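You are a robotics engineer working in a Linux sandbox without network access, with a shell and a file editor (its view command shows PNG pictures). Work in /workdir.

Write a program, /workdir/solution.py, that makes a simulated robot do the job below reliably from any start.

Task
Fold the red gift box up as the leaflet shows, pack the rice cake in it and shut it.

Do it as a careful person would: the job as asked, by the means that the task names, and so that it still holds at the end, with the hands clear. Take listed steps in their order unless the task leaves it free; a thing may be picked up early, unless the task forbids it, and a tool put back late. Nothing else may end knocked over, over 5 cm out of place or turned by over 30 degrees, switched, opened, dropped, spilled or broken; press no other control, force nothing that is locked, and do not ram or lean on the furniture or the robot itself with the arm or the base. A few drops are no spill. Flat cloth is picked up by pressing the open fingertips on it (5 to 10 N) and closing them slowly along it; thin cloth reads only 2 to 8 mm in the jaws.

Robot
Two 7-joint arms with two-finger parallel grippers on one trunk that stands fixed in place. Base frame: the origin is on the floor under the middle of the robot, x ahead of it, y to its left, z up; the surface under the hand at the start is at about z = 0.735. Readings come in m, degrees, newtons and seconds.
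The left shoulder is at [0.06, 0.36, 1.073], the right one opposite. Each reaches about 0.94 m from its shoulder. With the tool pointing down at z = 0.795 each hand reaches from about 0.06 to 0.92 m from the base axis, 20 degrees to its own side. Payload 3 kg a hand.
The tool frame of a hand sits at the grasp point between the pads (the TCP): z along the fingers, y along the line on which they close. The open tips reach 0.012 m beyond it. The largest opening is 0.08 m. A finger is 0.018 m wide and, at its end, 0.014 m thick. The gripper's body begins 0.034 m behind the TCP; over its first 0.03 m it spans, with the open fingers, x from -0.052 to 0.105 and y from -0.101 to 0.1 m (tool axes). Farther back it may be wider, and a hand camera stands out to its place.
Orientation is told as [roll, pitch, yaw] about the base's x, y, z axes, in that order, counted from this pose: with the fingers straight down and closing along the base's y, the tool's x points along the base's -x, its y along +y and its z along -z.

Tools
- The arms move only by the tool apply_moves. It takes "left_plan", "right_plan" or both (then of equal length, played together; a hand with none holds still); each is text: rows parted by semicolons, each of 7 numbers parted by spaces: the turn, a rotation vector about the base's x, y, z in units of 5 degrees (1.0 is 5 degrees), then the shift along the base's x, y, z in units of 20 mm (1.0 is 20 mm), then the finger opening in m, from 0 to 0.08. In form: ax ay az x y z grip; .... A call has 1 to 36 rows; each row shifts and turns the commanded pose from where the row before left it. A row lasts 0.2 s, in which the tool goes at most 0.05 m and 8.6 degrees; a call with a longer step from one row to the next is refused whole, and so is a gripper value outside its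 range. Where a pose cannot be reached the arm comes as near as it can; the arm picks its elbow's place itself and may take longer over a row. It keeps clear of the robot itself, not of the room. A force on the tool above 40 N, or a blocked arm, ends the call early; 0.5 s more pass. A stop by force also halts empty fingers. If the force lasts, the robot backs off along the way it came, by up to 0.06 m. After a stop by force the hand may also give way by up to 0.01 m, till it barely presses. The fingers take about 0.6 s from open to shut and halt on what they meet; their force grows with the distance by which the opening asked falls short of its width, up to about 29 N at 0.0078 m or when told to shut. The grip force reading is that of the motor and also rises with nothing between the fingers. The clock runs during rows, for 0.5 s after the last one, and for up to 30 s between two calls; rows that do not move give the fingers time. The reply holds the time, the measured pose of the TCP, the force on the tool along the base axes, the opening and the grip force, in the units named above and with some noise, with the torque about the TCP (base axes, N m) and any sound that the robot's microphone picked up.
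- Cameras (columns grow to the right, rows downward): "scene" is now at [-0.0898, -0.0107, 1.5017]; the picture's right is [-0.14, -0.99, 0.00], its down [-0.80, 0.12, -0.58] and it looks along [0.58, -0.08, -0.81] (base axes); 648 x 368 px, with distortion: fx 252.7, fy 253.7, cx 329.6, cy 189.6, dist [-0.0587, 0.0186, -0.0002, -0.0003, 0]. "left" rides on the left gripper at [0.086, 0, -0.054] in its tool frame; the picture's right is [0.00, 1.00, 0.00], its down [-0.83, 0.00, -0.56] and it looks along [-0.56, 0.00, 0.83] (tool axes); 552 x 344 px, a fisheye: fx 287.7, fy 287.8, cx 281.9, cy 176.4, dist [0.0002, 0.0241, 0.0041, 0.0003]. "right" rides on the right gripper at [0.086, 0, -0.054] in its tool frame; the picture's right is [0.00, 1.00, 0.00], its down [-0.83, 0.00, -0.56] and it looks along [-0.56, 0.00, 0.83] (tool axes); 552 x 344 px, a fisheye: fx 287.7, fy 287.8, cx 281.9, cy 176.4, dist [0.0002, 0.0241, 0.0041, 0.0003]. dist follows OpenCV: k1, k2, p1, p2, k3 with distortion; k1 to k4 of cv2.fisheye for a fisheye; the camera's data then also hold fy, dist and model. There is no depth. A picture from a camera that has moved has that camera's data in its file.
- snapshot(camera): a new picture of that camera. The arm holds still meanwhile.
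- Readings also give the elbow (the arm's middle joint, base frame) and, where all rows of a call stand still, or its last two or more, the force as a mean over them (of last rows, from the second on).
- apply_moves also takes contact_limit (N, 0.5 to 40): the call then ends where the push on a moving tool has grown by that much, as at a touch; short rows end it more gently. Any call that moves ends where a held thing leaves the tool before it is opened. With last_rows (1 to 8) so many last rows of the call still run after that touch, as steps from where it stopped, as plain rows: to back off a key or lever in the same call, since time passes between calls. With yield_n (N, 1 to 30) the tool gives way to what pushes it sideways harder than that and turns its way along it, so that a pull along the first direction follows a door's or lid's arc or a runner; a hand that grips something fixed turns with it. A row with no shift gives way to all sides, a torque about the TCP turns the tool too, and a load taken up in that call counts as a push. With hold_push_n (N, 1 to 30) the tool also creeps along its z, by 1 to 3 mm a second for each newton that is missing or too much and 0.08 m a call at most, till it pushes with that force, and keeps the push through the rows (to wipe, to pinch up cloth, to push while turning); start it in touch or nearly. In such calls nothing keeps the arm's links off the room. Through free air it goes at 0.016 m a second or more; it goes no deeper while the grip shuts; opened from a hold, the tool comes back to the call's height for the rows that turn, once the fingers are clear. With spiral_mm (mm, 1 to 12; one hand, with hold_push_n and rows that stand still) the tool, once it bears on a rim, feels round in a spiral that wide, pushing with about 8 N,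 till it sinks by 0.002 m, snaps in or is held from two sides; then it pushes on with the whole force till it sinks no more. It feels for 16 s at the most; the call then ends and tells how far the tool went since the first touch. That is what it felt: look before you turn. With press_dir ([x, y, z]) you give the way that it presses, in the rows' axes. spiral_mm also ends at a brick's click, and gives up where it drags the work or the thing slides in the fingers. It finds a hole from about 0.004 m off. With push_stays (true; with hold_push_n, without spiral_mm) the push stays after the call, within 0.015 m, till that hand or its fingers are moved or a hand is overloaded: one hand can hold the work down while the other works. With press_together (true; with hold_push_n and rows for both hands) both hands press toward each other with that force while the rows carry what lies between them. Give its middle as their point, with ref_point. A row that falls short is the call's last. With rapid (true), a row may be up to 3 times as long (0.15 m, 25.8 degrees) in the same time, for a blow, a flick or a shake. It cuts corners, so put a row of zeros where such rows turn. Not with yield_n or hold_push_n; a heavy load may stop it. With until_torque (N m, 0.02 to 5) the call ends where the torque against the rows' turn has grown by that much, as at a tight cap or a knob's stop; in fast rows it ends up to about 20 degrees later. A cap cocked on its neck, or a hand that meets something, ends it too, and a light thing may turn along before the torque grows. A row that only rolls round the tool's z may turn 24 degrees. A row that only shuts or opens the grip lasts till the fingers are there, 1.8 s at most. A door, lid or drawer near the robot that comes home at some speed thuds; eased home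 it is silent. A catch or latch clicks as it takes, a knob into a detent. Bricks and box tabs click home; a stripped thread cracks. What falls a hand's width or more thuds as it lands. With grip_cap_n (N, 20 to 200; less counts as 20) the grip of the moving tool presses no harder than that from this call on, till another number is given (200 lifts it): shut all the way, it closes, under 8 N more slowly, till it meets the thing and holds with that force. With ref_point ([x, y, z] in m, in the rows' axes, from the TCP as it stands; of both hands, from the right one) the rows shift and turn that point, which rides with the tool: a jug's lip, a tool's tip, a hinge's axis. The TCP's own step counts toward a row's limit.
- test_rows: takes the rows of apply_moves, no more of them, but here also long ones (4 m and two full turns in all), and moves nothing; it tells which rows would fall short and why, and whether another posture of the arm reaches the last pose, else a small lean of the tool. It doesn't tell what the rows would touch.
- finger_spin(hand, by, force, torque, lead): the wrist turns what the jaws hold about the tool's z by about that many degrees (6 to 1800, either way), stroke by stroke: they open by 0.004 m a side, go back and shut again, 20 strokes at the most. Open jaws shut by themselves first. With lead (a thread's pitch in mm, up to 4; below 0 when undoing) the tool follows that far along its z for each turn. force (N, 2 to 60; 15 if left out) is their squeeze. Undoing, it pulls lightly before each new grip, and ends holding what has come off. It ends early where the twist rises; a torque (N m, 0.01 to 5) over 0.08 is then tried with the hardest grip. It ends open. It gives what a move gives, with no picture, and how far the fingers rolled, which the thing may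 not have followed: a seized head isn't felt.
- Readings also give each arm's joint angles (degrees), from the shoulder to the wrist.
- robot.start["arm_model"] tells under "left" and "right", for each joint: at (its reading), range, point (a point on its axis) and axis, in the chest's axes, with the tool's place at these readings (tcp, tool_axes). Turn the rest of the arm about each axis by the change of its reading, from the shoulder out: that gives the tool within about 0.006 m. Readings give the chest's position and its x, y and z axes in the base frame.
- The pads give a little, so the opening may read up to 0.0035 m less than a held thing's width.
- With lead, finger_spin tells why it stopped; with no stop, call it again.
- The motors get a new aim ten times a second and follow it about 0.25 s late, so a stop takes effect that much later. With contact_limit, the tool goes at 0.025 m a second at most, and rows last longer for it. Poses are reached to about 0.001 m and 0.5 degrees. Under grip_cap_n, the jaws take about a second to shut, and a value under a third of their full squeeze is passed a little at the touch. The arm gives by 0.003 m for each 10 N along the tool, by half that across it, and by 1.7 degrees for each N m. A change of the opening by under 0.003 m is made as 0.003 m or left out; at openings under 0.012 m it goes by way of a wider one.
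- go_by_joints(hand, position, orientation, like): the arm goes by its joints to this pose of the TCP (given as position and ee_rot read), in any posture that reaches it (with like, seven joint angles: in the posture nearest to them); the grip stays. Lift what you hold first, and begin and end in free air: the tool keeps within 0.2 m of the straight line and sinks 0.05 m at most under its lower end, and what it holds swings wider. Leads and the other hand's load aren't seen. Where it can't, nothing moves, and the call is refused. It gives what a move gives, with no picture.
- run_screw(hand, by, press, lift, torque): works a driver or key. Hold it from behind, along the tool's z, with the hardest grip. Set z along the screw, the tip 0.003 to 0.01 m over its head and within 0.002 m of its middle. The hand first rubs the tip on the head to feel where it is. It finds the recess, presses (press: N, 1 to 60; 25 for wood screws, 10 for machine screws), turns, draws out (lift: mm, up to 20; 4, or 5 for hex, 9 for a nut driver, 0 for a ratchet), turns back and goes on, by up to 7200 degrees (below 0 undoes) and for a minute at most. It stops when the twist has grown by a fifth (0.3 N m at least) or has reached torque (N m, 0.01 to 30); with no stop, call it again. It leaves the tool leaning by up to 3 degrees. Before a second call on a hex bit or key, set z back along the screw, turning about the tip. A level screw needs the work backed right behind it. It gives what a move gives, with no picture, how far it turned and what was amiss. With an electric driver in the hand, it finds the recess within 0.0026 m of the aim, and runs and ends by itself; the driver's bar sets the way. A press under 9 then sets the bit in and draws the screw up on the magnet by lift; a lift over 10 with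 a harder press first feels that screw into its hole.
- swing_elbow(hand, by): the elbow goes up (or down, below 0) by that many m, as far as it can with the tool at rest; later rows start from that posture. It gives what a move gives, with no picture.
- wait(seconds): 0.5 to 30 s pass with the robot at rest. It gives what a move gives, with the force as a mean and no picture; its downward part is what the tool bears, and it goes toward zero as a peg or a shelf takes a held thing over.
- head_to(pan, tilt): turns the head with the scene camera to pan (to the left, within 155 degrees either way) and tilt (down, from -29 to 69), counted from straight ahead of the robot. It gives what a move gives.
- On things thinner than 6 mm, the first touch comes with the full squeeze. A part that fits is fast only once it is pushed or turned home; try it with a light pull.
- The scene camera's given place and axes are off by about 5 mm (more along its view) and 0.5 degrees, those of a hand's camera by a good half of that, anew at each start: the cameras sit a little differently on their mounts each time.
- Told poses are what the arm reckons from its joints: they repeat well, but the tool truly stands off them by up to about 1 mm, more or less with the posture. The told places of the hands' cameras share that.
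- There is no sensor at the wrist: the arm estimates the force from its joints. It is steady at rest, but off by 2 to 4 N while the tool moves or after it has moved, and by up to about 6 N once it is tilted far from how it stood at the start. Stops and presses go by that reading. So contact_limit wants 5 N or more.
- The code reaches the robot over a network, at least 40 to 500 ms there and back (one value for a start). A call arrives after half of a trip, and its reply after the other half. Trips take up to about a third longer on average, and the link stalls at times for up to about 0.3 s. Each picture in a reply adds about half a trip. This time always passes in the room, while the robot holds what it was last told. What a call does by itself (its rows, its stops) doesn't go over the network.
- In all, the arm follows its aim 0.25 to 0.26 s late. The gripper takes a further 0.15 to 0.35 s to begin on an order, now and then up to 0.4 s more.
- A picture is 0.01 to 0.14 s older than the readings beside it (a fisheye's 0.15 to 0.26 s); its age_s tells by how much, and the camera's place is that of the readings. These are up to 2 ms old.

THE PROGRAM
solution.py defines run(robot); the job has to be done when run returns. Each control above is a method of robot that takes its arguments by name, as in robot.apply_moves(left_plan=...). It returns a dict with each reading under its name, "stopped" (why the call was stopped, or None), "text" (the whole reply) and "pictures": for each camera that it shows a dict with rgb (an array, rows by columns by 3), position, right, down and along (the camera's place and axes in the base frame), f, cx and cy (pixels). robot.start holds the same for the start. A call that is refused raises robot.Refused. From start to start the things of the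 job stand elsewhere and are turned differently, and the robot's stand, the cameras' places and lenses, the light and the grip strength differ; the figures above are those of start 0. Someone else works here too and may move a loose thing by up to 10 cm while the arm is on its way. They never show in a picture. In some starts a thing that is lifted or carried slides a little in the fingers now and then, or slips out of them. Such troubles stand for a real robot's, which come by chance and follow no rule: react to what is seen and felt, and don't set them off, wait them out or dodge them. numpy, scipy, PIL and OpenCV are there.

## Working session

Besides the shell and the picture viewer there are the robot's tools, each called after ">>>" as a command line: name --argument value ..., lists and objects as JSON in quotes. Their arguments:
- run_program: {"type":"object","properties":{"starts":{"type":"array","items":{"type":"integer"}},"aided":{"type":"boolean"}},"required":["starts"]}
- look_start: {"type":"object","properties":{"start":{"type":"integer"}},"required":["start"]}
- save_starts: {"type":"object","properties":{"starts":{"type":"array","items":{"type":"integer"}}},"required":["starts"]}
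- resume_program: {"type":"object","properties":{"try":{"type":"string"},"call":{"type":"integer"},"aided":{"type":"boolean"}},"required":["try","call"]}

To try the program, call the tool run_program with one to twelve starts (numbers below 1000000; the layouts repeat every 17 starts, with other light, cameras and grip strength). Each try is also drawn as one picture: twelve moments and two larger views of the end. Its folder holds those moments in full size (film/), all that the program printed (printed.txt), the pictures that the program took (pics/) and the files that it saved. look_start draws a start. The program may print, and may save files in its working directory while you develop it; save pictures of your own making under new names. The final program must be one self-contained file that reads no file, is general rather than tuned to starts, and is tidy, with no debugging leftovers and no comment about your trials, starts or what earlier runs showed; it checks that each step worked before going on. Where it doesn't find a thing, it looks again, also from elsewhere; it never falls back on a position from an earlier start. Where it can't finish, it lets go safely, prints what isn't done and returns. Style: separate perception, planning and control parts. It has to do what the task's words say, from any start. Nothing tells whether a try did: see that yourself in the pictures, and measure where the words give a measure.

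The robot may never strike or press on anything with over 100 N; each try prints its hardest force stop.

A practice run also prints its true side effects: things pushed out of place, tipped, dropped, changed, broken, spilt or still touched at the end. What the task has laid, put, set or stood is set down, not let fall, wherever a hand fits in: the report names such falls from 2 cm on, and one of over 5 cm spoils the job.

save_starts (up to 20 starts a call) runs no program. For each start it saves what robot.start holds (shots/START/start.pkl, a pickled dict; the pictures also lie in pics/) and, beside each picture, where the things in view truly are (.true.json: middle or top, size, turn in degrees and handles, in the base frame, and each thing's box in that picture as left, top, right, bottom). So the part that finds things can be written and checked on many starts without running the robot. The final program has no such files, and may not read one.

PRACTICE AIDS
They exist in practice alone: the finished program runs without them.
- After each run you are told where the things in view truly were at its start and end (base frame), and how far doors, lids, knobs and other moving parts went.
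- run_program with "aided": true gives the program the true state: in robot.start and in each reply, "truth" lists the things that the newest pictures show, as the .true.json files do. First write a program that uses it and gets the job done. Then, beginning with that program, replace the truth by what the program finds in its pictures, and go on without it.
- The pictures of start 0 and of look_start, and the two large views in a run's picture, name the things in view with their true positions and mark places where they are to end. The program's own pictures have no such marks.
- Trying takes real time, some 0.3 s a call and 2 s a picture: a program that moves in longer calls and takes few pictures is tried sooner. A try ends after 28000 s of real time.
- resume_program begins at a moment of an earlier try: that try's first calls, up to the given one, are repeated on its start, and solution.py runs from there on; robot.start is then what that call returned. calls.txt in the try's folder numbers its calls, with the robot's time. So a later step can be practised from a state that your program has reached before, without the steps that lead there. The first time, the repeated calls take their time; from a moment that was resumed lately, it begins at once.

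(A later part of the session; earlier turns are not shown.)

View /workdir/dev/a.png

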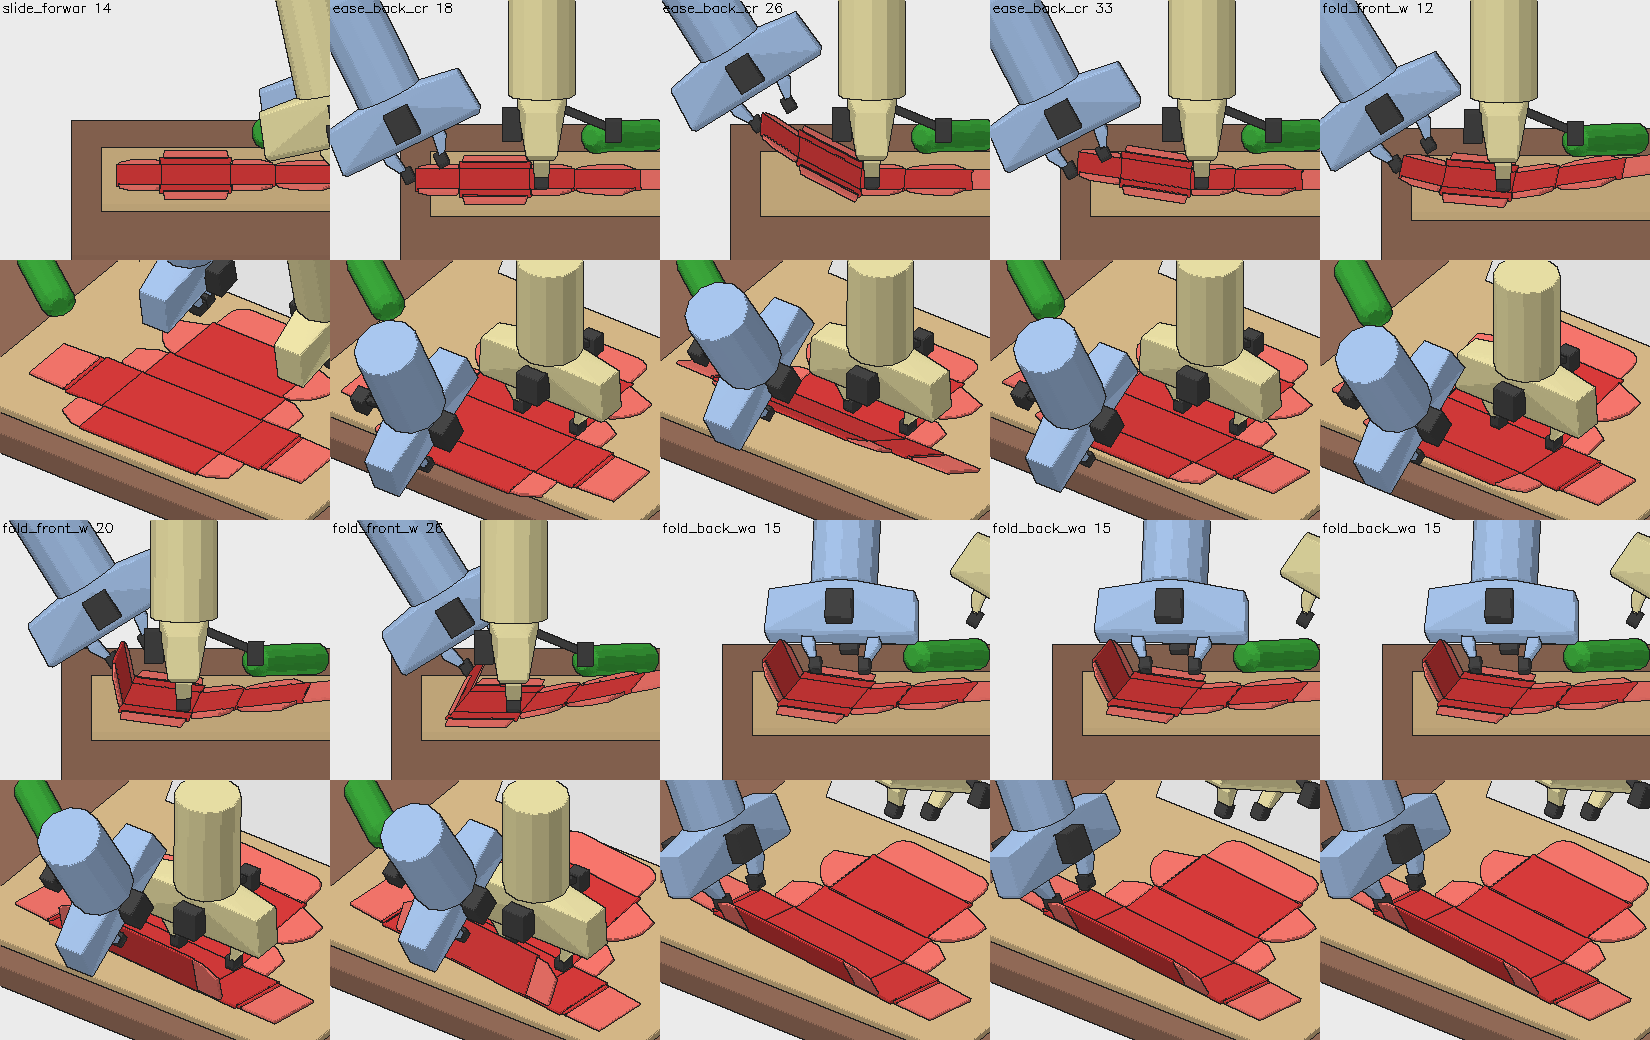

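```bash
cd /workdir; ls; ls dev src runs
```

```text
dev
pics
runs
shots
solution.py
src
start0
dev:
a.png
b.png
b.sh
e10.py
e11.py
e12.py
e13.py
e14.py
e15.py
e2.py
e3.py
e4.py
e5.py
e6.py
e7.py
e8.py
e9.py
kin.py
lib.py
log.jsonl
m1.png
m2.png
model.py
mont.py
o1.py
off.py
rect.py
t1.py
t2.py
t3.py
z.png

runs:
002_start1
003_start1
004_start1
005_start2
006_start2
007_start2
008_start2
009_start1
010_start1
011_start1
012_start1
013_start1
014_start16
015_start16
016_start16
017_start16

src:
a_control.py
c_plan.py
```

```bash
cd /workdir; cat src/a_control.py; cat src/c_plan.py
```

```text
"""Fold the gift box as its leaflet shows, pack the rice cake and shut the lid.

Lengths are in mm and angles in degrees unless they go to the robot. Work is planned in the box
frame: origin on the board under the middle of the box floor, u toward the lid, v to the left, z up.
"""
from collections import namedtuple

import cv2
import numpy as np
from scipy import ndimage, optimize
from scipy.spatial.transform import Rotation

HANDS = ("left", "right")
FINGERS_DOWN = np.diag([-1.0, 1.0, -1.0])
TIP = 12.2  # how far the fingertips reach beyond the TCP

Pose = namedtuple("Pose", "point axes gap")


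class Trouble(Exception):
    """A step did not go as planned."""


def turn(axis, angle):
    return Rotation.from_euler(axis, angle, degrees=True).as_matrix()


def cos_sin(angle):
    return np.cos(np.radians(angle)), np.sin(np.radians(angle))


def angle_between(axes, other):
    return np.degrees(np.arccos(np.clip((np.trace(axes @ other.T) - 1) / 2, -1, 1)))


class Frame:
    """A level frame on the board. Mirrored, it swaps left and right, hands included."""

    def __init__(self, origin, yaw, side=1):
        self.origin, self.yaw, self.side = np.array(origin, float), yaw, side
        self.flip = np.diag([1.0, side, 1.0])
        self.axes = turn("z", yaw) @ self.flip

    def mirrored(self, side=-1):
        return Frame(self.origin, self.yaw, self.side * side)

    def moved(self, u=0.0, v=0.0, z=0.0, yaw=0.0):
        return Frame(self.to_base((u, v, z)), self.yaw + self.side * yaw, self.side)

    def to_base(self, points):
        return np.asarray(points, float) @ self.axes.T + self.origin

    def from_base(self, points):
        return (np.asarray(points, float) - self.origin) @ self.axes

    def hand(self, name):
        return name if self.side > 0 else HANDS[name == "left"]

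    def pose_to_base(self, pose):
        return Pose(self.to_base(pose.point), self.axes @ pose.axes @ self.flip, pose.gap)

    def pose_from_base(self, pose):
        return Pose(self.from_base(pose.point), self.axes.T @ pose.axes @ self.flip, pose.gap)


# ---------------------------------------------------------------------------------------------
# Control
# ---------------------------------------------------------------------------------------------

FAST, BRISK, FOLD, SLOW = 45, 22, 10, 4  # mm a row
ROW_TURN, CALL_ROWS = 8.3, 36


def beat(step=FAST, rows=1, **ways):
    """One stretch that both hands play together; each way is a pose or a list of poses."""
    return step, rows, {hand: [way] if isinstance(way, Pose) else list(way) for hand, way in ways.items()}


def blend(start, end, share):
    swing = Rotation.from_matrix(end.axes @ start.axes.T).as_rotvec()
    return Pose(start.point + share * (end.point - start.point),
                Rotation.from_rotvec(share * swing).as_matrix() @ start.axes, end.gap)


def rows_along(way, step):
    """How many rows it takes to reach each pose of a way from its first."""
    legs = [max(np.linalg.norm(b.point - a.point) / step, angle_between(a.axes, b.axes) / ROW_TURN, 1e-6)
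            for a, b in zip(way, way[1:])]
    return np.concatenate([[0], np.cumsum(legs)])


def sample(way, marks, count):
    poses = []
    for mark in np.linspace(0, marks[-1], count + 1)[1:]:
        leg = min(np.searchsorted(marks, mark - 1e-9), len(way) - 1)
        poses.append(blend(way[leg - 1], way[leg], (mark - marks[leg - 1]) / (marks[leg] - marks[leg - 1])))
    return poses


def row_text(start, end):
    swing = Rotation.from_matrix(end.axes @ start.axes.T).as_rotvec(degrees=True)
    numbers = [*swing / 5, *(end.point - start.point) / 20, end.gap / 1000]
    return " ".join(f"{number:.5f}" for number in numbers)


class Arms:
    """Plays planned beats on the robot and keeps track of where both hands were sent."""

    def __init__(self, robot):
        self.robot, self.reply = robot, robot.start
        self.aim = {hand: self.measured(hand) for hand in HANDS}

    def measured(self, hand):
        axes = Rotation.from_euler("xyz", self.reply[hand + "_ee_rot"], degrees=True).as_matrix() @ FINGERS_DOWN
        gap = float(np.clip(self.reply[hand + "_finger_gap"] * 1000, 0, 80))
        return Pose(np.array(self.reply[hand + "_position"]) * 1000, axes, gap)

    def aimed(self, frame, hand):
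        return frame.pose_from_base(self.aim[frame.hand(hand)])

    def felt(self, frame, hand):
        return frame.pose_from_base(self.measured(frame.hand(hand)))

    def tracks(self, frame, beats):
        """The pose of each hand after every row, beginning with the present one."""
        tracks = {hand: [self.aim[hand]] for hand in HANDS}
        for step, least, ways in beats:
            ways = {frame.hand(hand): [tracks[frame.hand(hand)][-1]] + [frame.pose_to_base(pose) for pose in way]
                    for hand, way in ways.items()}
            marks = {hand: rows_along(way, step) for hand, way in ways.items()}
            count = max([least] + [int(np.ceil(mark[-1] - 0.01)) for mark in marks.values()])
            for hand, track in tracks.items():
                track += sample(ways[hand], marks[hand], count) if hand in ways else [track[-1]] * count
        return tracks

    def play(self, frame, beats, **options):
        tracks = self.tracks(frame, beats)
        for first in range(0, len(tracks["left"]) - 1, CALL_ROWS):
            parts = {hand: track[first:first + CALL_ROWS + 1] for hand, track in tracks.items()}
            moving = [hand for hand, part in parts.items() if part[-1] is not part[0]] or HANDS
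            plans = {hand + "_plan": ";".join(map(row_text, parts[hand], parts[hand][1:])) for hand in moving}
            self.reply = self.robot.apply_moves(**plans, **options)
            self.aim = {hand: part[-1] for hand, part in parts.items()}
            if self.reply["stopped"] or "out of reach" in self.reply["text"]:
                self.aim = {hand: self.measured(hand)._replace(gap=self.aim[hand].gap) for hand in HANDS}
                raise Trouble(self.reply["stopped"] or "a hand fell short")


# ---------------------------------------------------------------------------------------------
# Planning
# ---------------------------------------------------------------------------------------------

CARD = 2.8
HALF_WIDTH, HALF_LENGTH, WALL = 46.5, 98.3, 59.0
FRONT, BACK = (-HALF_WIDTH, CARD / 2), (HALF_WIDTH, CARD / 2)  # (u, z) of the two long creases


def attitude(yaw=0.0, back=0.0, side=0.0):
    """Tool axes. At yaw 0 the jaws close along v with the camera in front; the wrist leans to +u by back, to +v by side."""
    return turn("y", back) @ turn("x", -side) @ turn("z", yaw) @ FINGERS_DOWN


def put(spot, point, axes, gap):
    """The pose that brings a spot of the tool to a point."""
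    return Pose(np.asarray(point, float) - axes @ np.asarray(spot, float), axes, gap)


def pad(finger, point, axes, gap):
    """The end of the pad of the finger on the tool's +y (1) or -y (-1) side is at the point."""
    return put((0, finger * gap / 2, TIP), point, axes, gap)


def tips(point, axes, gap):
    """The fingertips stand on the point, with their lowest corner at its height."""
    corners = np.array([(x, y, z) for x, z in ((-9, 8.5), (-5.5, TIP), (5.5, TIP), (9, 8.5))
                        for y in (-gap / 2 - 13, gap / 2 + 13)])
    pose = put((0, 0, TIP), point, axes, gap)
    return shifted(pose, z=point[2] - (corners @ axes[2] + pose.point[2]).min())


def shifted(pose, u=0.0, v=0.0, z=0.0):
    return pose._replace(point=pose.point + (u, v, z))


def drawn_back(pose, distance):
    return pose._replace(point=pose.point - distance * pose.axes[:, 2])


def at_height(pose, z):
    return shifted(pose, z=z - pose.point[2])


def about(crease, radius, elevation, v):
    """A point at that radius from a long crease; elevation counts from +u."""
    c, s = cos_sin(elevation)
    return np.array([crease[0] + radius * c, v, crease[1] + radius * s])


def steps(start, end, size=12):
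    return np.linspace(start, end, int(np.ceil(abs(end - start) / size)) + 1)


def slide_forward(distance):
    """Both hands push the far edges of the lid wings."""
    def pushers(u, z):
        return dict(left=tips((u, 110, z), attitude(-90, back=-12), 4), right=tips((u, -110, z), attitude(90, back=-12), 4))
    touch = 197
    return [beat(**pushers(touch + 6, 60)), beat(BRISK, **pushers(touch + 6, 8)), beat(SLOW, **pushers(touch + 6, -0.6)),
            beat(7, **pushers(touch - distance, -0.6)), beat(BRISK, **pushers(touch - distance + 4, 20))]


def front_scoop(u, z, back=-26):
    return pad(-1, (u, 35, z), attitude(-90, back=back), 36)


def rear_holder(u, z):
    return tips((u, -45, z), attitude(180), 76)


def ease_back_crease(now):
    """With the back wall held down, lifting the front edge off the board's step leaves the lid standing clear of the board."""
    arc = [front_scoop(*about(BACK, 143, 180 - a, 0)[::2], back=-32) for a in steps(4, 40)]
    return [beat(left=[at_height(now["left"], 70), front_scoop(-112, 50)], right=[at_height(now["right"], 50), rear_holder(62, 30)]),
            beat(BRISK, left=front_scoop(-112, 6), right=rear_holder(62, 6)),
            beat(SLOW, left=front_scoop(-112, -3), right=rear_holder(62, -2.5)),
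            beat(SLOW, left=[front_scoop(-104, -3), front_scoop(-100, 0, -28), front_scoop(-97, 5, -32)]),
            beat(14, left=arc), beat(BRISK, left=arc[::-1] + [front_scoop(-104, 2)])]


def fold_front_wall(now):
    arc = [front_scoop(*about(FRONT, 50, 180 - a, 0)[::2], back=-32) for a in steps(12, 132)]
    return [beat(FOLD, left=front_scoop(-104, -3), right=[rear_holder(62, 12), rear_holder(35, 14)]),
            beat(6, right=rear_holder(35, -4)),
            beat(SLOW, left=[front_scoop(-100, 0, -28), front_scoop(-97, 5, -32)]),
            beat(8, left=arc), beat(rows=2),
            beat(BRISK, left=arc[::-1][:7] + [front_scoop(-90, 66, -32)]),
            beat(left=front_scoop(-80, 100, -20), right=rear_holder(35, 70))]


def fold_back_wall(now):
    def holder(z):
        return tips((0, 151, z), attitude(-90, side=25), 52)

    def scoop(radius, elevation):
        return pad(-1, about(BACK, radius, elevation, 50), attitude(90, back=30), 70)
    arc = [scoop(186, a) for a in steps(12, 140)]
    return [beat(left=[holder(90), holder(25)], right=[shifted(scoop(210, 8), z=80)]),
            beat(BRISK, left=holder(6), right=scoop(210, 5)),
            beat(FOLD, left=holder(-4), right=scoop(192, 5), rows=3),
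            beat(BRISK, right=arc), beat(rows=2),
            beat(right=arc[::-1][:7] + [scoop(225, 62)]), beat(left=holder(60))]
```

```bash
cd /workdir; cat dev/model.py; cat dev/off.py; cat dev/o1.py
```

```text
"""Rough offline model (own measurements) of the blank and two floating hands, with the robot's call interface."""
import numpy as np, mujoco, pickle, json, cv2, copy
from scipy.spatial.transform import Rotation as Rot
from scipy.spatial import ConvexHull
import sys; sys.path.insert(0,'/workdir/dev')
from kin import Arm
R0=np.diag([-1.,1,-1])
def V(a): return ' '.join('%.6f'%v for v in np.ravel(a))
def prism(poly,z0,z1): return [(x,y,z) for x,y in poly for z in (z0,z1)]
def rectp(u0,u1,v0,v1): return [(u0,v0),(u1,v0),(u1,v1),(u0,v1)]
def panels():
    P={'floor':(None,None,None,rectp(-46.5,46.5,-98.3,98.3),0)}
    P['F']=('floor',(-46.5,0),(0,1),rectp(-105,-46.5,-95,95),190)
    P['B']=('floor',(46.5,0),(0,-1),rectp(46.5,105.3,-95,95),190)
    P['Lid']=('B',(105.3,0),(0,-1),rectp(105.3,195.1,-87,87),174)
    t=[(195.1,82),(225,82),(234,80),(241,75),(245.5,67),(247,59)]
    P['T']=('Lid',(195.1,0),(0,-1),t+[(u,-v) for u,v in t],164)
    for n,s in (('l',1),('r',-1)):
        ear=[(49.5,95),(49.5,132),(52.5,135),(86.5,135),(101,111),(102.5,95)]
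        P[n+'fe']=('F',(-76,95*s),(s,0),[(-u,v*s) for u,v in ear],55)
        P[n+'be']=('B',(76,95*s),(s,0),[(u,v*s) for u,v in ear],55)
        P[n+'w']=('Lid',(150,87*s),(s,0),[(u,v*s) for u,v in [(108,87),(110,99),(116,110),(125,120),(136,128),(148,134),(170,134),(187,87)]],79)
        P[n+'o']=('floor',(0,98.3*s),(s,0),[(u,v*s) for u,v in [(-46,98.3),(46,98.3),(47.3,157.4),(-47.3,157.4)]],93)
        P[n+'t']=(n+'o',(0,157.4*s),(s,0),rectp(-43,43,157.4*s,164.2*s),86)
        P[n+'i']=(n+'t',(0,164.2*s),(s,0),[(u,v*s) for u,v in [(-43,164.2),(43,164.2),(40.5,221.5),(-40.5,221.5)]],86)
    return P
LONG={'F':'front wall','B':'back wall','Lid':'lid','T':'tuck flap'}
for n,w in (('l','left'),('r','right')):
    LONG.update({n+'fe':w+' front ear',n+'be':w+' back ear',n+'w':w+' lid wing',n+'o':w+' outer wall',n+'t':w+' wall top',n+'i':w+' inner wall'})
def cyl(r,z0,z1,n=12): return [(r*np.cos(a),r*np.sin(a),z) for a in np.arange(n)*2*np.pi/n for z in (z0,z1)]
def boxv(x,y,z): return [(a,b,c) for a in x for b in y for c in z]
HAND={'body':boxv((-17,17),(-97,97),(-34,))+boxv((-20,20),(-101,101),(-39,))+boxv((-21,21),(-97,97),(-95,))+cyl(32,-93,-107),
      'black':boxv((-52,-28),(-17,17),(-48,-88)),
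      'cam':[(96+a*0.83-c*0.56*0,b,-60+c) for a,b,c in boxv((-12,12),(-11,11),(-13,15))],
      'stalk':boxv((25,),(-4.5,4.5),(-86,-95))+boxv((88,),(-4.5,4.5),(-60,-69)),
      'l7':cyl(44,-107,-250)}
def finger(s):
    tip=[(x,y*s,z) for x,z in [(-9,-6),(9,-6),(-9,8.5),(9,8.5),(-8,11),(8,11),(-5.5,12.2),(5.5,12.2)] for y in (0,14 if z<9 else 13)]
    sh=boxv((-9,9),(7*s,14*s),(-5,))+boxv((-10.5,10.5),(11*s,26*s),(-25,-34))
    return {'tip':tip,'shank':sh}
class Refused(Exception): pass
class Model:
    Refused=Refused
    def __init__(s,start=0,mu=0.45,my=1.5,seed=0,noise=0.0,arms=True):
        s.rng=np.random.default_rng(seed); s.noise=noise; s.use_arms=arms
        D=pickle.load(open('/workdir/shots/%d/start.pkl'%start,'rb')); th={}
        for c in ('scene','left','right'):
            for t in json.load(open('/workdir/shots/%d/pics/000_%s.true.json'%(start,c)))['things']: th[t['name']]=t
        b=th['red gift box']; s.O=np.array([*b['centre'][:2],0.744]); s.yaw=b['yaw']+90; ck=th['rice cake']
        s.P=P=panels(); s.mesh={}
        def mesh(n,v): s.mesh[n]=np.array(v,float)/1000; return n
        def body(n):
            par,piv,ax,poly,w=P[n]; o=np.array(piv if piv else (0,0),float); po=np.array(P[par][1] if par and P[par][1] else (0,0),float)
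            mesh(n,prism(np.array(poly)-o,-1.4,1.4))
            if par: x='<body name="%s" pos="%s 0"><joint name="%s" axis="%s 0" range="-140 140" armature="2e-6" damping="%g" frictionloss="%g"/>'%(n,V((o-po)/1000),n,V(ax),w*2e-5,w*my*1e-3*0.06)
            else: x='<body name="floor" pos="%s" euler="0 0 %g"><freejoint/>'%(V(s.O+[0,0,0.0014]),s.yaw)
            x+='<geom name="%s" type="mesh" mesh="%s" density="165" contype="1" conaffinity="7"/>'%(n,n)
            return x+''.join(body(k) for k in P if P[k][0]==n)+'</body>'
        X=body('floor'); act=''; eq=''
        for h in ('left','right'):
            c=h[0].upper()
            X+='<body name="%s" gravcomp="1"><inertial pos="0 0 0" mass="2" diaginertia=".02 .02 .02"/>'%h
            for i,a in enumerate(np.eye(3)):
                X+='<joint name="%s%d" type="slide" axis="%s" damping="130"/>'%(c,i,V(a)); act+='<position joint="%s%d" kp="3000"/>'%(c,i)
            for i,a in enumerate(np.eye(3)[::-1]):
                X+='<joint name="%s%d" axis="%s" damping="1.6"/>'%(c,i+3,V(a)); act+='<position joint="%s%d" kp="34"/>'%(c,i+3)
            X+='<body name="%stool" quat="0 0 1 0" gravcomp="1">'%c
            for k,v in HAND.items(): X+='<geom name="%s" type="mesh" mesh="%s" mass="0.001" contype="2" conaffinity="4"/>'%(c+k,mesh(c+k,v))
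            for sg,nm in ((1,'+'),(-1,'-')):
                X+='<body name="%sf%s" gravcomp="1"><joint name="%sf%s" type="slide" axis="0 %d 0" range="0 0.04" damping="40" armature="0.2"/>'%(c,nm,c,nm,sg)
                for k,v in finger(sg).items(): X+='<geom name="%s" type="mesh" mesh="%s" mass="0.01" contype="2" conaffinity="4" condim="4"/>'%(c+k+nm,mesh(c+k+nm,v))
                X+='</body>'
            X+='</body></body>'; act+='<position joint="%sf+" kp="15000" forcerange="-64 64"/>'%c; eq+='<joint joint1="%sf+" joint2="%sf-" solref="0.004 1" solimp="0.99 0.999 0.001"/>'%(c,c)
        st={'board':boxv((-125,495),(-275,275),(-9,0)),'table':boxv((-165,560),(-700,600),(-40,-9)),'leaf':boxv((267,271),(-210,210),(0,))+boxv((458,462),(-210,210),(265,))}
        X+='<body name="env" pos="%s" euler="0 0 %g">'%(V(s.O),s.yaw)+''.join('<geom name="%s" type="mesh" mesh="%s" contype="4" conaffinity="0"/>'%(k,mesh(k,v)) for k,v in st.items())+'</body>'
        cake=[(x,23*k*np.cos(a),20.5*k*np.sin(a)) for x,k in ((-71,.55),(-62,1),(62,1),(71,.55)) for a in (np.arange(12)+.5)*np.pi/6]
        X+='<body name="cake" pos="%s" euler="0 0 %g"><freejoint/><geom name="cake" type="mesh" mesh="%s" mass="0.2" contype="5" conaffinity="7"/></body>'%(V(np.array(ck['centre'])+[0,0,.002]),ck['yaw'],mesh('cake',cake))
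        xml='<mujoco><option timestep="0.002" integrator="implicitfast" cone="elliptic" impratio="10"/><default><geom friction="%g 0.003 0.0001" solref="0.004 1" solimp="0.95 0.99 0.001"/><joint solreflimit="0.004 1" solreffriction="0.004 1" solimpfriction="0.99 0.999 0.001"/></default><asset>%s</asset><worldbody>%s</worldbody><equality>%s</equality><actuator>%s</actuator></mujoco>'%(mu,''.join('<mesh name="%s" vertex="%s"/>'%(k,V(v)) for k,v in s.mesh.items()),X,eq,act)
        s.m=m=mujoco.MjModel.from_xml_string(xml); s.d=d=mujoco.MjData(m)
        s.names=[k for k in P if k!='floor']; s.jid=np.array([m.joint(k).id for k in s.names]); s.qa=m.jnt_qposadr[s.jid]
        s.My=np.array([P[k][4] for k in s.names])*my*1e-3; s.mx=np.zeros(len(s.names)); s.mn=s.mx.copy(); s.creep=s.mx.copy(); s.latched=set()
        s.cmd={}; s.gap={}; s.arm={}; s.q={}; s.off={}; s.aim={}
        for i,h in enumerate(('left','right')):
            s.cmd[h]=(np.array(D[h+'_position']),Rot.from_euler('xyz',D[h+'_ee_rot'],degrees=True).as_matrix()); s.gap[h]=0.08; s.off[h]=np.zeros(3)
            c=s.coords(h,*s.cmd[h],np.zeros(6)); a=m.jnt_qposadr[m.joint(h[0].upper()+'0').id]; d.qpos[a:a+6]=c; d.qpos[a+6:a+8]=0.04
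            d.ctrl[7*i:7*i+7]=[*c,0.04]; s.arm[h]=Arm(h); s.q[h]=np.radians(D[h+'_joint angles'])
        s.gn=[m.geom(i).name for i in range(m.ngeom)]; s.log={}; s.frames=[]; s.heard=[]; s.notes=[]
        s.tris={k:(v,ConvexHull(v).simplices) for k,v in s.mesh.items()}
        s.advance(0.5); s.start=s.reply(None); s.start['arm_model']=D['arm_model']; s.start['chest position']=D['chest position']; s.start['chest axes']=D['chest axes']
    def coords(s,h,p,R,prev):
        e=Rot.from_matrix(R).as_euler('ZYX'); e[0]+=np.round((prev[3]-e[0])/2/np.pi)*2*np.pi
        return np.r_[p+s.off[h],e]
    def creases(s,dt):
        th=np.degrees(s.d.qpos[s.qa]); s.mx=np.maximum(s.mx,th); s.mn=np.minimum(s.mn,th)
        rest=np.clip(0.52*(s.mx-11),0,None)+np.clip(0.52*(s.mn+11),None,0)+s.creep
        s.creep+=np.where((rest<68)&(s.mx>11),(th-rest)*dt/150,0); rest=np.minimum(rest,68)
        span=np.maximum(np.maximum(s.mx-rest,rest-s.mn*(s.mn<-11)-1e3*(s.mn>=-11)),13)
        k=s.My/np.radians(span)
        for n in 'lr':
            ix=[s.names.index(n+c) for c in 'oti']
            if n not in s.latched and abs(th[ix[0]]-90)<10 and th[ix[1]]+th[ix[2]]>173: s.latched.add(n); s.heard.append('click')
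            if n in s.latched: rest[ix]=90; k[ix]=3
        s.m.qpos_spring[s.qa]=np.radians(rest); s.m.jnt_stiffness[s.jid]=k
    def force(s,h):
        i=0 if h=='left' else 7; a=s.m.jnt_qposadr[s.m.joint(h[0].upper()+'0').id]; v=s.m.jnt_dofadr[s.m.joint(h[0].upper()+'0').id]
        return s.d.qfrc_constraint[v:v+3].copy()
    def advance(s,t,path=None,limit=None):
        d=s.d; f6=np.zeros(6); n=int(round(t/0.02)); f0={h:s.force(h) for h in s.cmd}
        for j in range(n):
            if path:
                for i,h in enumerate(('left','right')):
                    if h in path:
                        a,b,g=path[h]; d.ctrl[7*i:7*i+6]=a+(b-a)*(j+1)/n; s.gap[h]=g
            for i,h in enumerate(('left','right')):
                g=s.gap[h]/2 if s.gap[h]>0 else -0.005; d.ctrl[7*i+6]+=np.clip(g-d.ctrl[7*i+6],-0.0013,0.0013)
            s.creases(0.02); mujoco.mj_step(s.m,d,10)
            tot={}
            for k in range(d.ncon):
                a,b=sorted((s.gn[d.contact.geom1[k]],s.gn[d.contact.geom2[k]]))
                if 'board' in (a,b) and (a in s.P or b in s.P or 'cake' in (a,b)) or (a,b)==('cake','table'): continue
                mujoco.mj_contactForce(s.m,d,k,f6); tot[a+'/'+b]=tot.get(a+'/'+b,0)+f6[0]
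            for k,v in tot.items(): s.log[k]=max(s.log.get(k,0),v)
            for h in s.cmd:
                f=s.force(h)
                if path and np.linalg.norm(f)>40 and np.linalg.norm(f0[h])<=40: return 'force on the tool passed its limit (%s hand)'%h
                if path and limit and h in path and np.linalg.norm(f-f0[h])>limit: return 'contact (%s hand)'%h
    def pose(s,h):
        b=s.d.body(h); return b.xpos-s.off[h],b.xmat.reshape(3,3).copy()
    def capsules(s,h):
        p,R,P,A=s.arm[h].fk(s.q[h]); w=P[4]; top=p-R[:,2]*0.207
        return [(P[0],P[2],.07),(P[2],P[3],.07),(P[3],P[3]+(w-P[3])*.45,.065),(P[3]+(w-P[3])*.45+A[5]*.05,w+A[5]*.07,.045),(w-A[5]*.0,w+A[5]*.08,.052),(w,top,.052),(top-R[:,2]*.01,p-R[:,2]*.14,.046)]
    def track(s):
        for h in s.cmd:
            if not s.use_arms: continue
            a=s.arm[h]; p,R=s.cmd[h]; q=s.q[h]
            _,_,P,A=a.fk(q); J=np.vstack([np.cross(A,p-P).T,A.T]); nv=np.linalg.svd(J)[2][-1]
            x=(q-a.rng.mean(1))/(np.ptp(a.rng,axis=1)/2); g=-np.sign(x)*np.abs(x)**7*0.5; g[2]-=0.05*q[2]
            q,e=a.ik(p,R@R0,np.clip(q+nv*np.clip(nv@g,-.06,.06),*a.rng.T),30); s.q[h]=q
            if e>1e-3: s.log['!reach'+h[0]]=max(s.log.get('!reach'+h[0],0),e*1000)
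            mg=np.degrees(np.minimum(q-a.rng[:,0],a.rng[:,1]-q))
            if mg.min()<3: s.log['!q%d%s'%(mg.argmin()+1,h[0])]=1
        G=[[s.m.geom(c+k).id for k in ['body','black','cam','l7','shank+','shank-']] for c in 'LR']
        if np.linalg.norm(s.cmd['left'][0]-s.cmd['right'][0])<0.45:
            dist,i,j=min((mujoco.mj_geomDistance(s.m,s.d,i,j,0.03,None),i,j) for i in G[0] for j in G[1])
            if dist<0.012: k='!'+s.gn[i]+'/'+s.gn[j]; s.log[k]=min(s.log.get(k,99),dist*1000)
        if s.use_arms:
            t=np.linspace(0,1,7)[:,None]; S=[]
            for h in s.cmd:
                C=s.capsules(h); S.append((np.vstack([a+(b-a)*t for a,b,r in C]),np.repeat([r for a,b,r in C],7)))
            dist=(np.linalg.norm(S[0][0][:,None]-S[1][0][None],axis=2)-S[0][1][:,None]-S[1][1][None]).min()
            if dist<0.015: s.log['!arms']=min(s.log.get('!arms',99),dist*1000)
            B=Rot.from_euler('z',s.yaw,degrees=True).as_matrix()
            for h,(pts,r) in zip('lr',S):
                L=(pts-s.O)@B; e=np.clip((L[:,0]-.267)*.585+L[:,2]*.811,0,.327)
                dd=np.sqrt((L[:,0]-.267-e*.585)**2+(L[:,2]-e*.811)**2+np.clip(np.abs(L[:,1])-.21,0,None)**2)-r
                if dd.min()<0.012: s.log['!leaf'+h]=min(s.log.get('!leaf'+h,99),dd.min()*1000)
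    def apply_moves(s,left_plan=None,right_plan=None,contact_limit=None,**kw):
        s.log={}; s.heard=[]; rows={h:[np.array(r.split(),float) for r in p.split(';')] for h,p in (('left',left_plan),('right',right_plan)) if p}
        n=len(next(iter(rows.values()))); assert n<=36 and all(len(r)==n for r in rows.values()); stop=None; k3=3 if kw.get('rapid') else 1
        for h in rows:
            for r in rows[h]:
                if np.linalg.norm(r[:3])*5>8.6*k3 or np.linalg.norm(r[3:6])*20>50*k3 or not 0<=r[6]<=0.08: raise Refused('step too long %s'%r)
        for k in range(n):
            path={}; T=0.2
            for h in rows:
                r=rows[h][k]; i=0 if h=='left' else 7; p,R=s.cmd[h]
                s.cmd[h]=(p+r[3:6]*.02,Rot.from_rotvec(r[:3]*5,degrees=True).as_matrix()@R)
                if s.noise: w=min(1,np.linalg.norm(r[3:6])*20/60); s.off[h]=s.off[h]*np.sqrt(1-w)+np.sqrt(w)*s.rng.normal(0,s.noise/1000,3)
                path[h]=(s.d.ctrl[i:i+6].copy(),s.coords(h,*s.cmd[h],s.d.ctrl[i:i+6]),r[6])
                if contact_limit: T=max(T,np.linalg.norm(r[3:6])*.02/.025)
            if all(np.abs(rows[h][k][:6]).max()<1e-6 for h in rows): T=max([T]+[abs(rows[h][k][6]-s.gap[h])/.13+.1 for h in rows])
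            stop=s.advance(T,path,contact_limit)
            if stop:
                stop='stopped in row %d: %s'%(k+1,stop)
                for h in rows:
                    i=0 if h=='left' else 7; s.cmd[h]=s.pose(h); s.d.ctrl[i:i+6]=s.coords(h,*s.cmd[h],s.d.ctrl[i:i+6])
                break
            s.track()
            if s.film: s.frames.append(s.shapes())
        s.advance(0.3); s.d.time+=0.5
        return s.reply(stop)
    film=False
    def wait(s,seconds): s.log={}; s.advance(seconds); return s.reply(None)
    def snapshot(s,camera): s.log={}; s.d.time+=0.1; r=s.reply(None); r['pictures']={camera:{'rgb':np.zeros((4,4,3),np.uint8)}}; return r
    def head_to(s,**k): s.d.time+=1; return s.reply(None)
    def reply(s,stop):
        r={'stopped':stop,'time_s':s.d.time,'pictures':{}}
        for i,h in enumerate(('left','right')):
            p,R=s.pose(h); a=s.m.jnt_qposadr[s.m.joint(h[0].upper()+'f+').id]
            r.update({h+'_position':p.tolist(),h+'_ee_rot':Rot.from_matrix(R).as_euler('xyz',degrees=True).tolist(),h+'_force':s.force(h).tolist(),h+'_finger_gap':float(s.d.qpos[a:a+2].sum()),h+'_grip_force':abs(s.d.actuator_force[7*i+6])/2,h+'_joint angles':np.degrees(s.q[h]).tolist()})
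        T=[]
        for b,n,o in (('floor','red gift box',-90),('cake','rice cake',0)):
            M=s.d.body(b).xmat.reshape(3,3); T.append({'name':n,'centre':s.d.body(b).xpos.tolist(),'yaw':np.degrees(np.arctan2(M[1,0],M[0,0]))+o,'tilt':round(np.degrees(np.arccos(min(1,M[2,2]))))})
        r['truth']=T+[{'name':'red gift box '+LONG[k],'now':np.degrees(s.d.qpos[a])} for k,a in zip(s.names,s.qa)]
        r['text']='model: '+' '.join('%s=%.0f'%kv for kv in sorted(s.log.items()) if kv[1]>0.3 or kv[0][0]=='!')+(' heard: a click' if s.heard else '')
        return r
    def shapes(s):
        out=[]
        for k,(v,tr) in s.tris.items():
            b=s.d.body(s.m.geom(k).bodyid[0]); out.append((k,v@b.xmat.reshape(3,3).T+b.xpos,tr))
        return out
    def view(s,shapes,az,el,c=(0,0,.06),W=420,H=330,scale=800):
        a,e=np.radians([az+s.yaw,el]); f=np.array([np.cos(a)*np.cos(e),np.sin(a)*np.cos(e),-np.sin(e)]); r=np.array([np.sin(a),-np.cos(a),0]); dn=np.cross(f,r)
        C=s.d.body('floor').xpos+Rot.from_euler('z',s.yaw,degrees=True).apply(c); im=np.full((H,W,3),235,np.uint8); zb=np.full((H,W),9.,np.float32); idb=np.zeros((H,W),np.int16)
        for gi,(k,v,tr) in enumerate(shapes):
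            col=(60,60,220) if k in s.P else (60,170,60) if k=='cake' else (140,190,220) if k=='board' else (90,110,150) if k=='table' else (240,240,240) if k=='leaf' else (70,70,70) if k[1:4] in('tip','bla','cam','sta') else (240,200,170) if k[0]=='L' else (170,230,240)
            if k[1:] in('fe','be','w','i') or k=='T': col=(110,120,250)
            q=(v-C)@np.array([r,dn,f]).T; px=q[:,:2]*scale+[W/2,H/2]
            for t in tr:
                n=np.cross(q[t[1]]-q[t[0]],q[t[2]]-q[t[0]]); n/=np.linalg.norm(n)+1e-15
                if n@(q[t[0]]-q.mean(0))<0: n=-n
                if n[2]>-0.01: continue
                x0,y0=np.clip(np.floor(px[t].min(0)).astype(int),0,[W,H]); x1,y1=np.clip(np.ceil(px[t].max(0)).astype(int)+1,0,[W,H])
                if x1<=x0 or y1<=y0: continue
                mk=np.zeros((y1-y0,x1-x0),np.uint8); cv2.fillConvexPoly(mk,np.round((px[t]-[x0,y0])*16).astype(np.int32),1,shift=4)
                z=q[t[0],2]-(n[0]*(np.arange(x0,x1)[None]-px[t[0],0])+n[1]*(np.arange(y0,y1)[:,None]-px[t[0],1]))/scale/n[2]; z=np.clip(z,q[t,2].min(),q[t,2].max())
                mk=(mk>0)&(z<zb[y0:y1,x0:x1]); zb[y0:y1,x0:x1][mk]=z[mk]; idb[y0:y1,x0:x1][mk]=gi+1
                im[y0:y1,x0:x1][mk]=np.array(col)*(0.55+0.45*abs(n@[.3,.6,.74]))
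        im[1:,1:][(idb[1:,1:]!=idb[:-1,1:])|(idb[1:,1:]!=idb[1:,:-1])]=30
        return im
    def state(s): return copy.deepcopy({k:getattr(s,k) for k in('d','mx','mn','creep','latched','cmd','gap','q','off')})
    def restore(s,st):
        for k,v in copy.deepcopy(st).items(): setattr(s,k,v)
import sys,time,pickle,os; sys.path.insert(0,'/workdir/dev')
from model import Model,LONG
import numpy as np
np.set_printoptions(precision=0,suppress=True,linewidth=200)
for f in sorted(os.listdir('/workdir/src')):
    if f.endswith('.py'): exec(compile(open('/workdir/src/'+f).read(),f,'exec'))
SH={'red gift box '+v:k for k,v in LONG.items()}
def truth_frame(reply):
    b=[t for t in reply['truth'] if t['name']=='red gift box'][0]
    return Frame((b['centre'][0]*1000,b['centre'][1]*1000,744),b['yaw']+90)
def angles(reply): return {SH[t['name']]:t['now'] for t in reply['truth'] if t['name'] in SH}
class T:
    def __init__(s,start,verbose=True,**kw):
        s.r=Model(start,**kw); s.a=Arms(s.r); s.f0=s.f=truth_frame(s.a.reply); s.pics=[]; s.verbose=verbose; s.start=start; s.flags={}
        am=s.r.apply_moves
        def w(**k):
            r=am(**k)
            for k,v in s.r.log.items(): s.acc[k]=(min if k[0]=='!' and 'reach' not in k else max)(s.acc.get(k,v),v)
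            return r
        s.r.apply_moves=w; s.acc={}
    def now(s,f): return {h:s.a.aimed(f,h) for h in HANDS}
    def loc(s): s.f=truth_frame(s.a.reply)
    def do(s,plan,*args,side=1,film=None,views=((90,8),(35,35)),each=False,**kw):
        f=s.f.mirrored(side); beats=plan(s.now(f),*args) if 'now' in plan.__code__.co_varnames[:1] else plan(*args)
        for i,bs in enumerate([[b] for b in beats] if each else [beats]):
            s.acc={}; s.r.film=bool(film); s.r.frames=[]; err=''
            try: s.a.play(f,bs,**kw)
            except Trouble as e: err=' TROUBLE '+str(e)
            g=truth_frame(s.a.reply); A=angles(s.a.reply)
            s.flags[plan.__name__+str(side)]=' '.join('%s=%.0f'%kv for kv in sorted(s.acc.items()) if kv[0][0]=='!')+err
            if s.verbose: print('%s%s t=%.0f d%s y%.1f t%d | %s | %s%s'%(plan.__name__,'.%d'%i if each else '',s.a.reply['time_s'],s.f.from_base(g.origin)[:2],g.yaw-s.f.yaw,s.a.reply['truth'][0]['tilt'],' '.join('%s=%.0f'%kv for kv in A.items() if abs(kv[1])>2.5),' '.join('%s=%.0f'%kv for kv in sorted(s.acc.items()) if kv[1]>0.3 or kv[0][0]=='!'),err))
            if film:
                F=s.r.frames
                for k in (np.linspace(0,len(F)-1,film+1)[1:] if isinstance(film,int) else [min(k,len(F)-1) for k in film]):
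                    im=np.vstack([s.r.view(F[int(k)],*v,W=330,H=260,scale=750) for v in views]); cv2.putText(im,'%s %d'%(plan.__name__[:12],k),(2,12),0,0.45,(0,0,0)); s.pics.append(im)
    def sheet(s,n=5,name='a'):
        P=s.pics+[s.pics[0]*0]*(-len(s.pics)%n); cv2.imwrite('/workdir/dev/%s.png'%name,np.vstack([np.hstack(P[i:i+n]) for i in range(0,len(P),n)])); s.pics=[]
    def save(s,n): pickle.dump((s.r.state(),s.a.aim,s.a.reply,s.f.origin,s.f.yaw),open('/tmp/st_%s_%d.pkl'%(n,s.start),'wb'))
    def load(s,n):
        st,s.a.aim,s.a.reply,o,y=pickle.load(open('/tmp/st_%s_%d.pkl'%(n,s.start),'rb')); s.r.restore(st); s.f=Frame(o,y)
exec(open('/workdir/dev/off.py').read())
t=T(1)
t.do(slide_forward,40,film=[14]); t.loc()
t.do(ease_back_crease,film=[18,26,34]); t.do(fold_front_wall,film=[12,20,26]); t.loc(); t.do(fold_back_wall,film=[19,30,41]); t.loc(); t.save('walls')
t.sheet()
```

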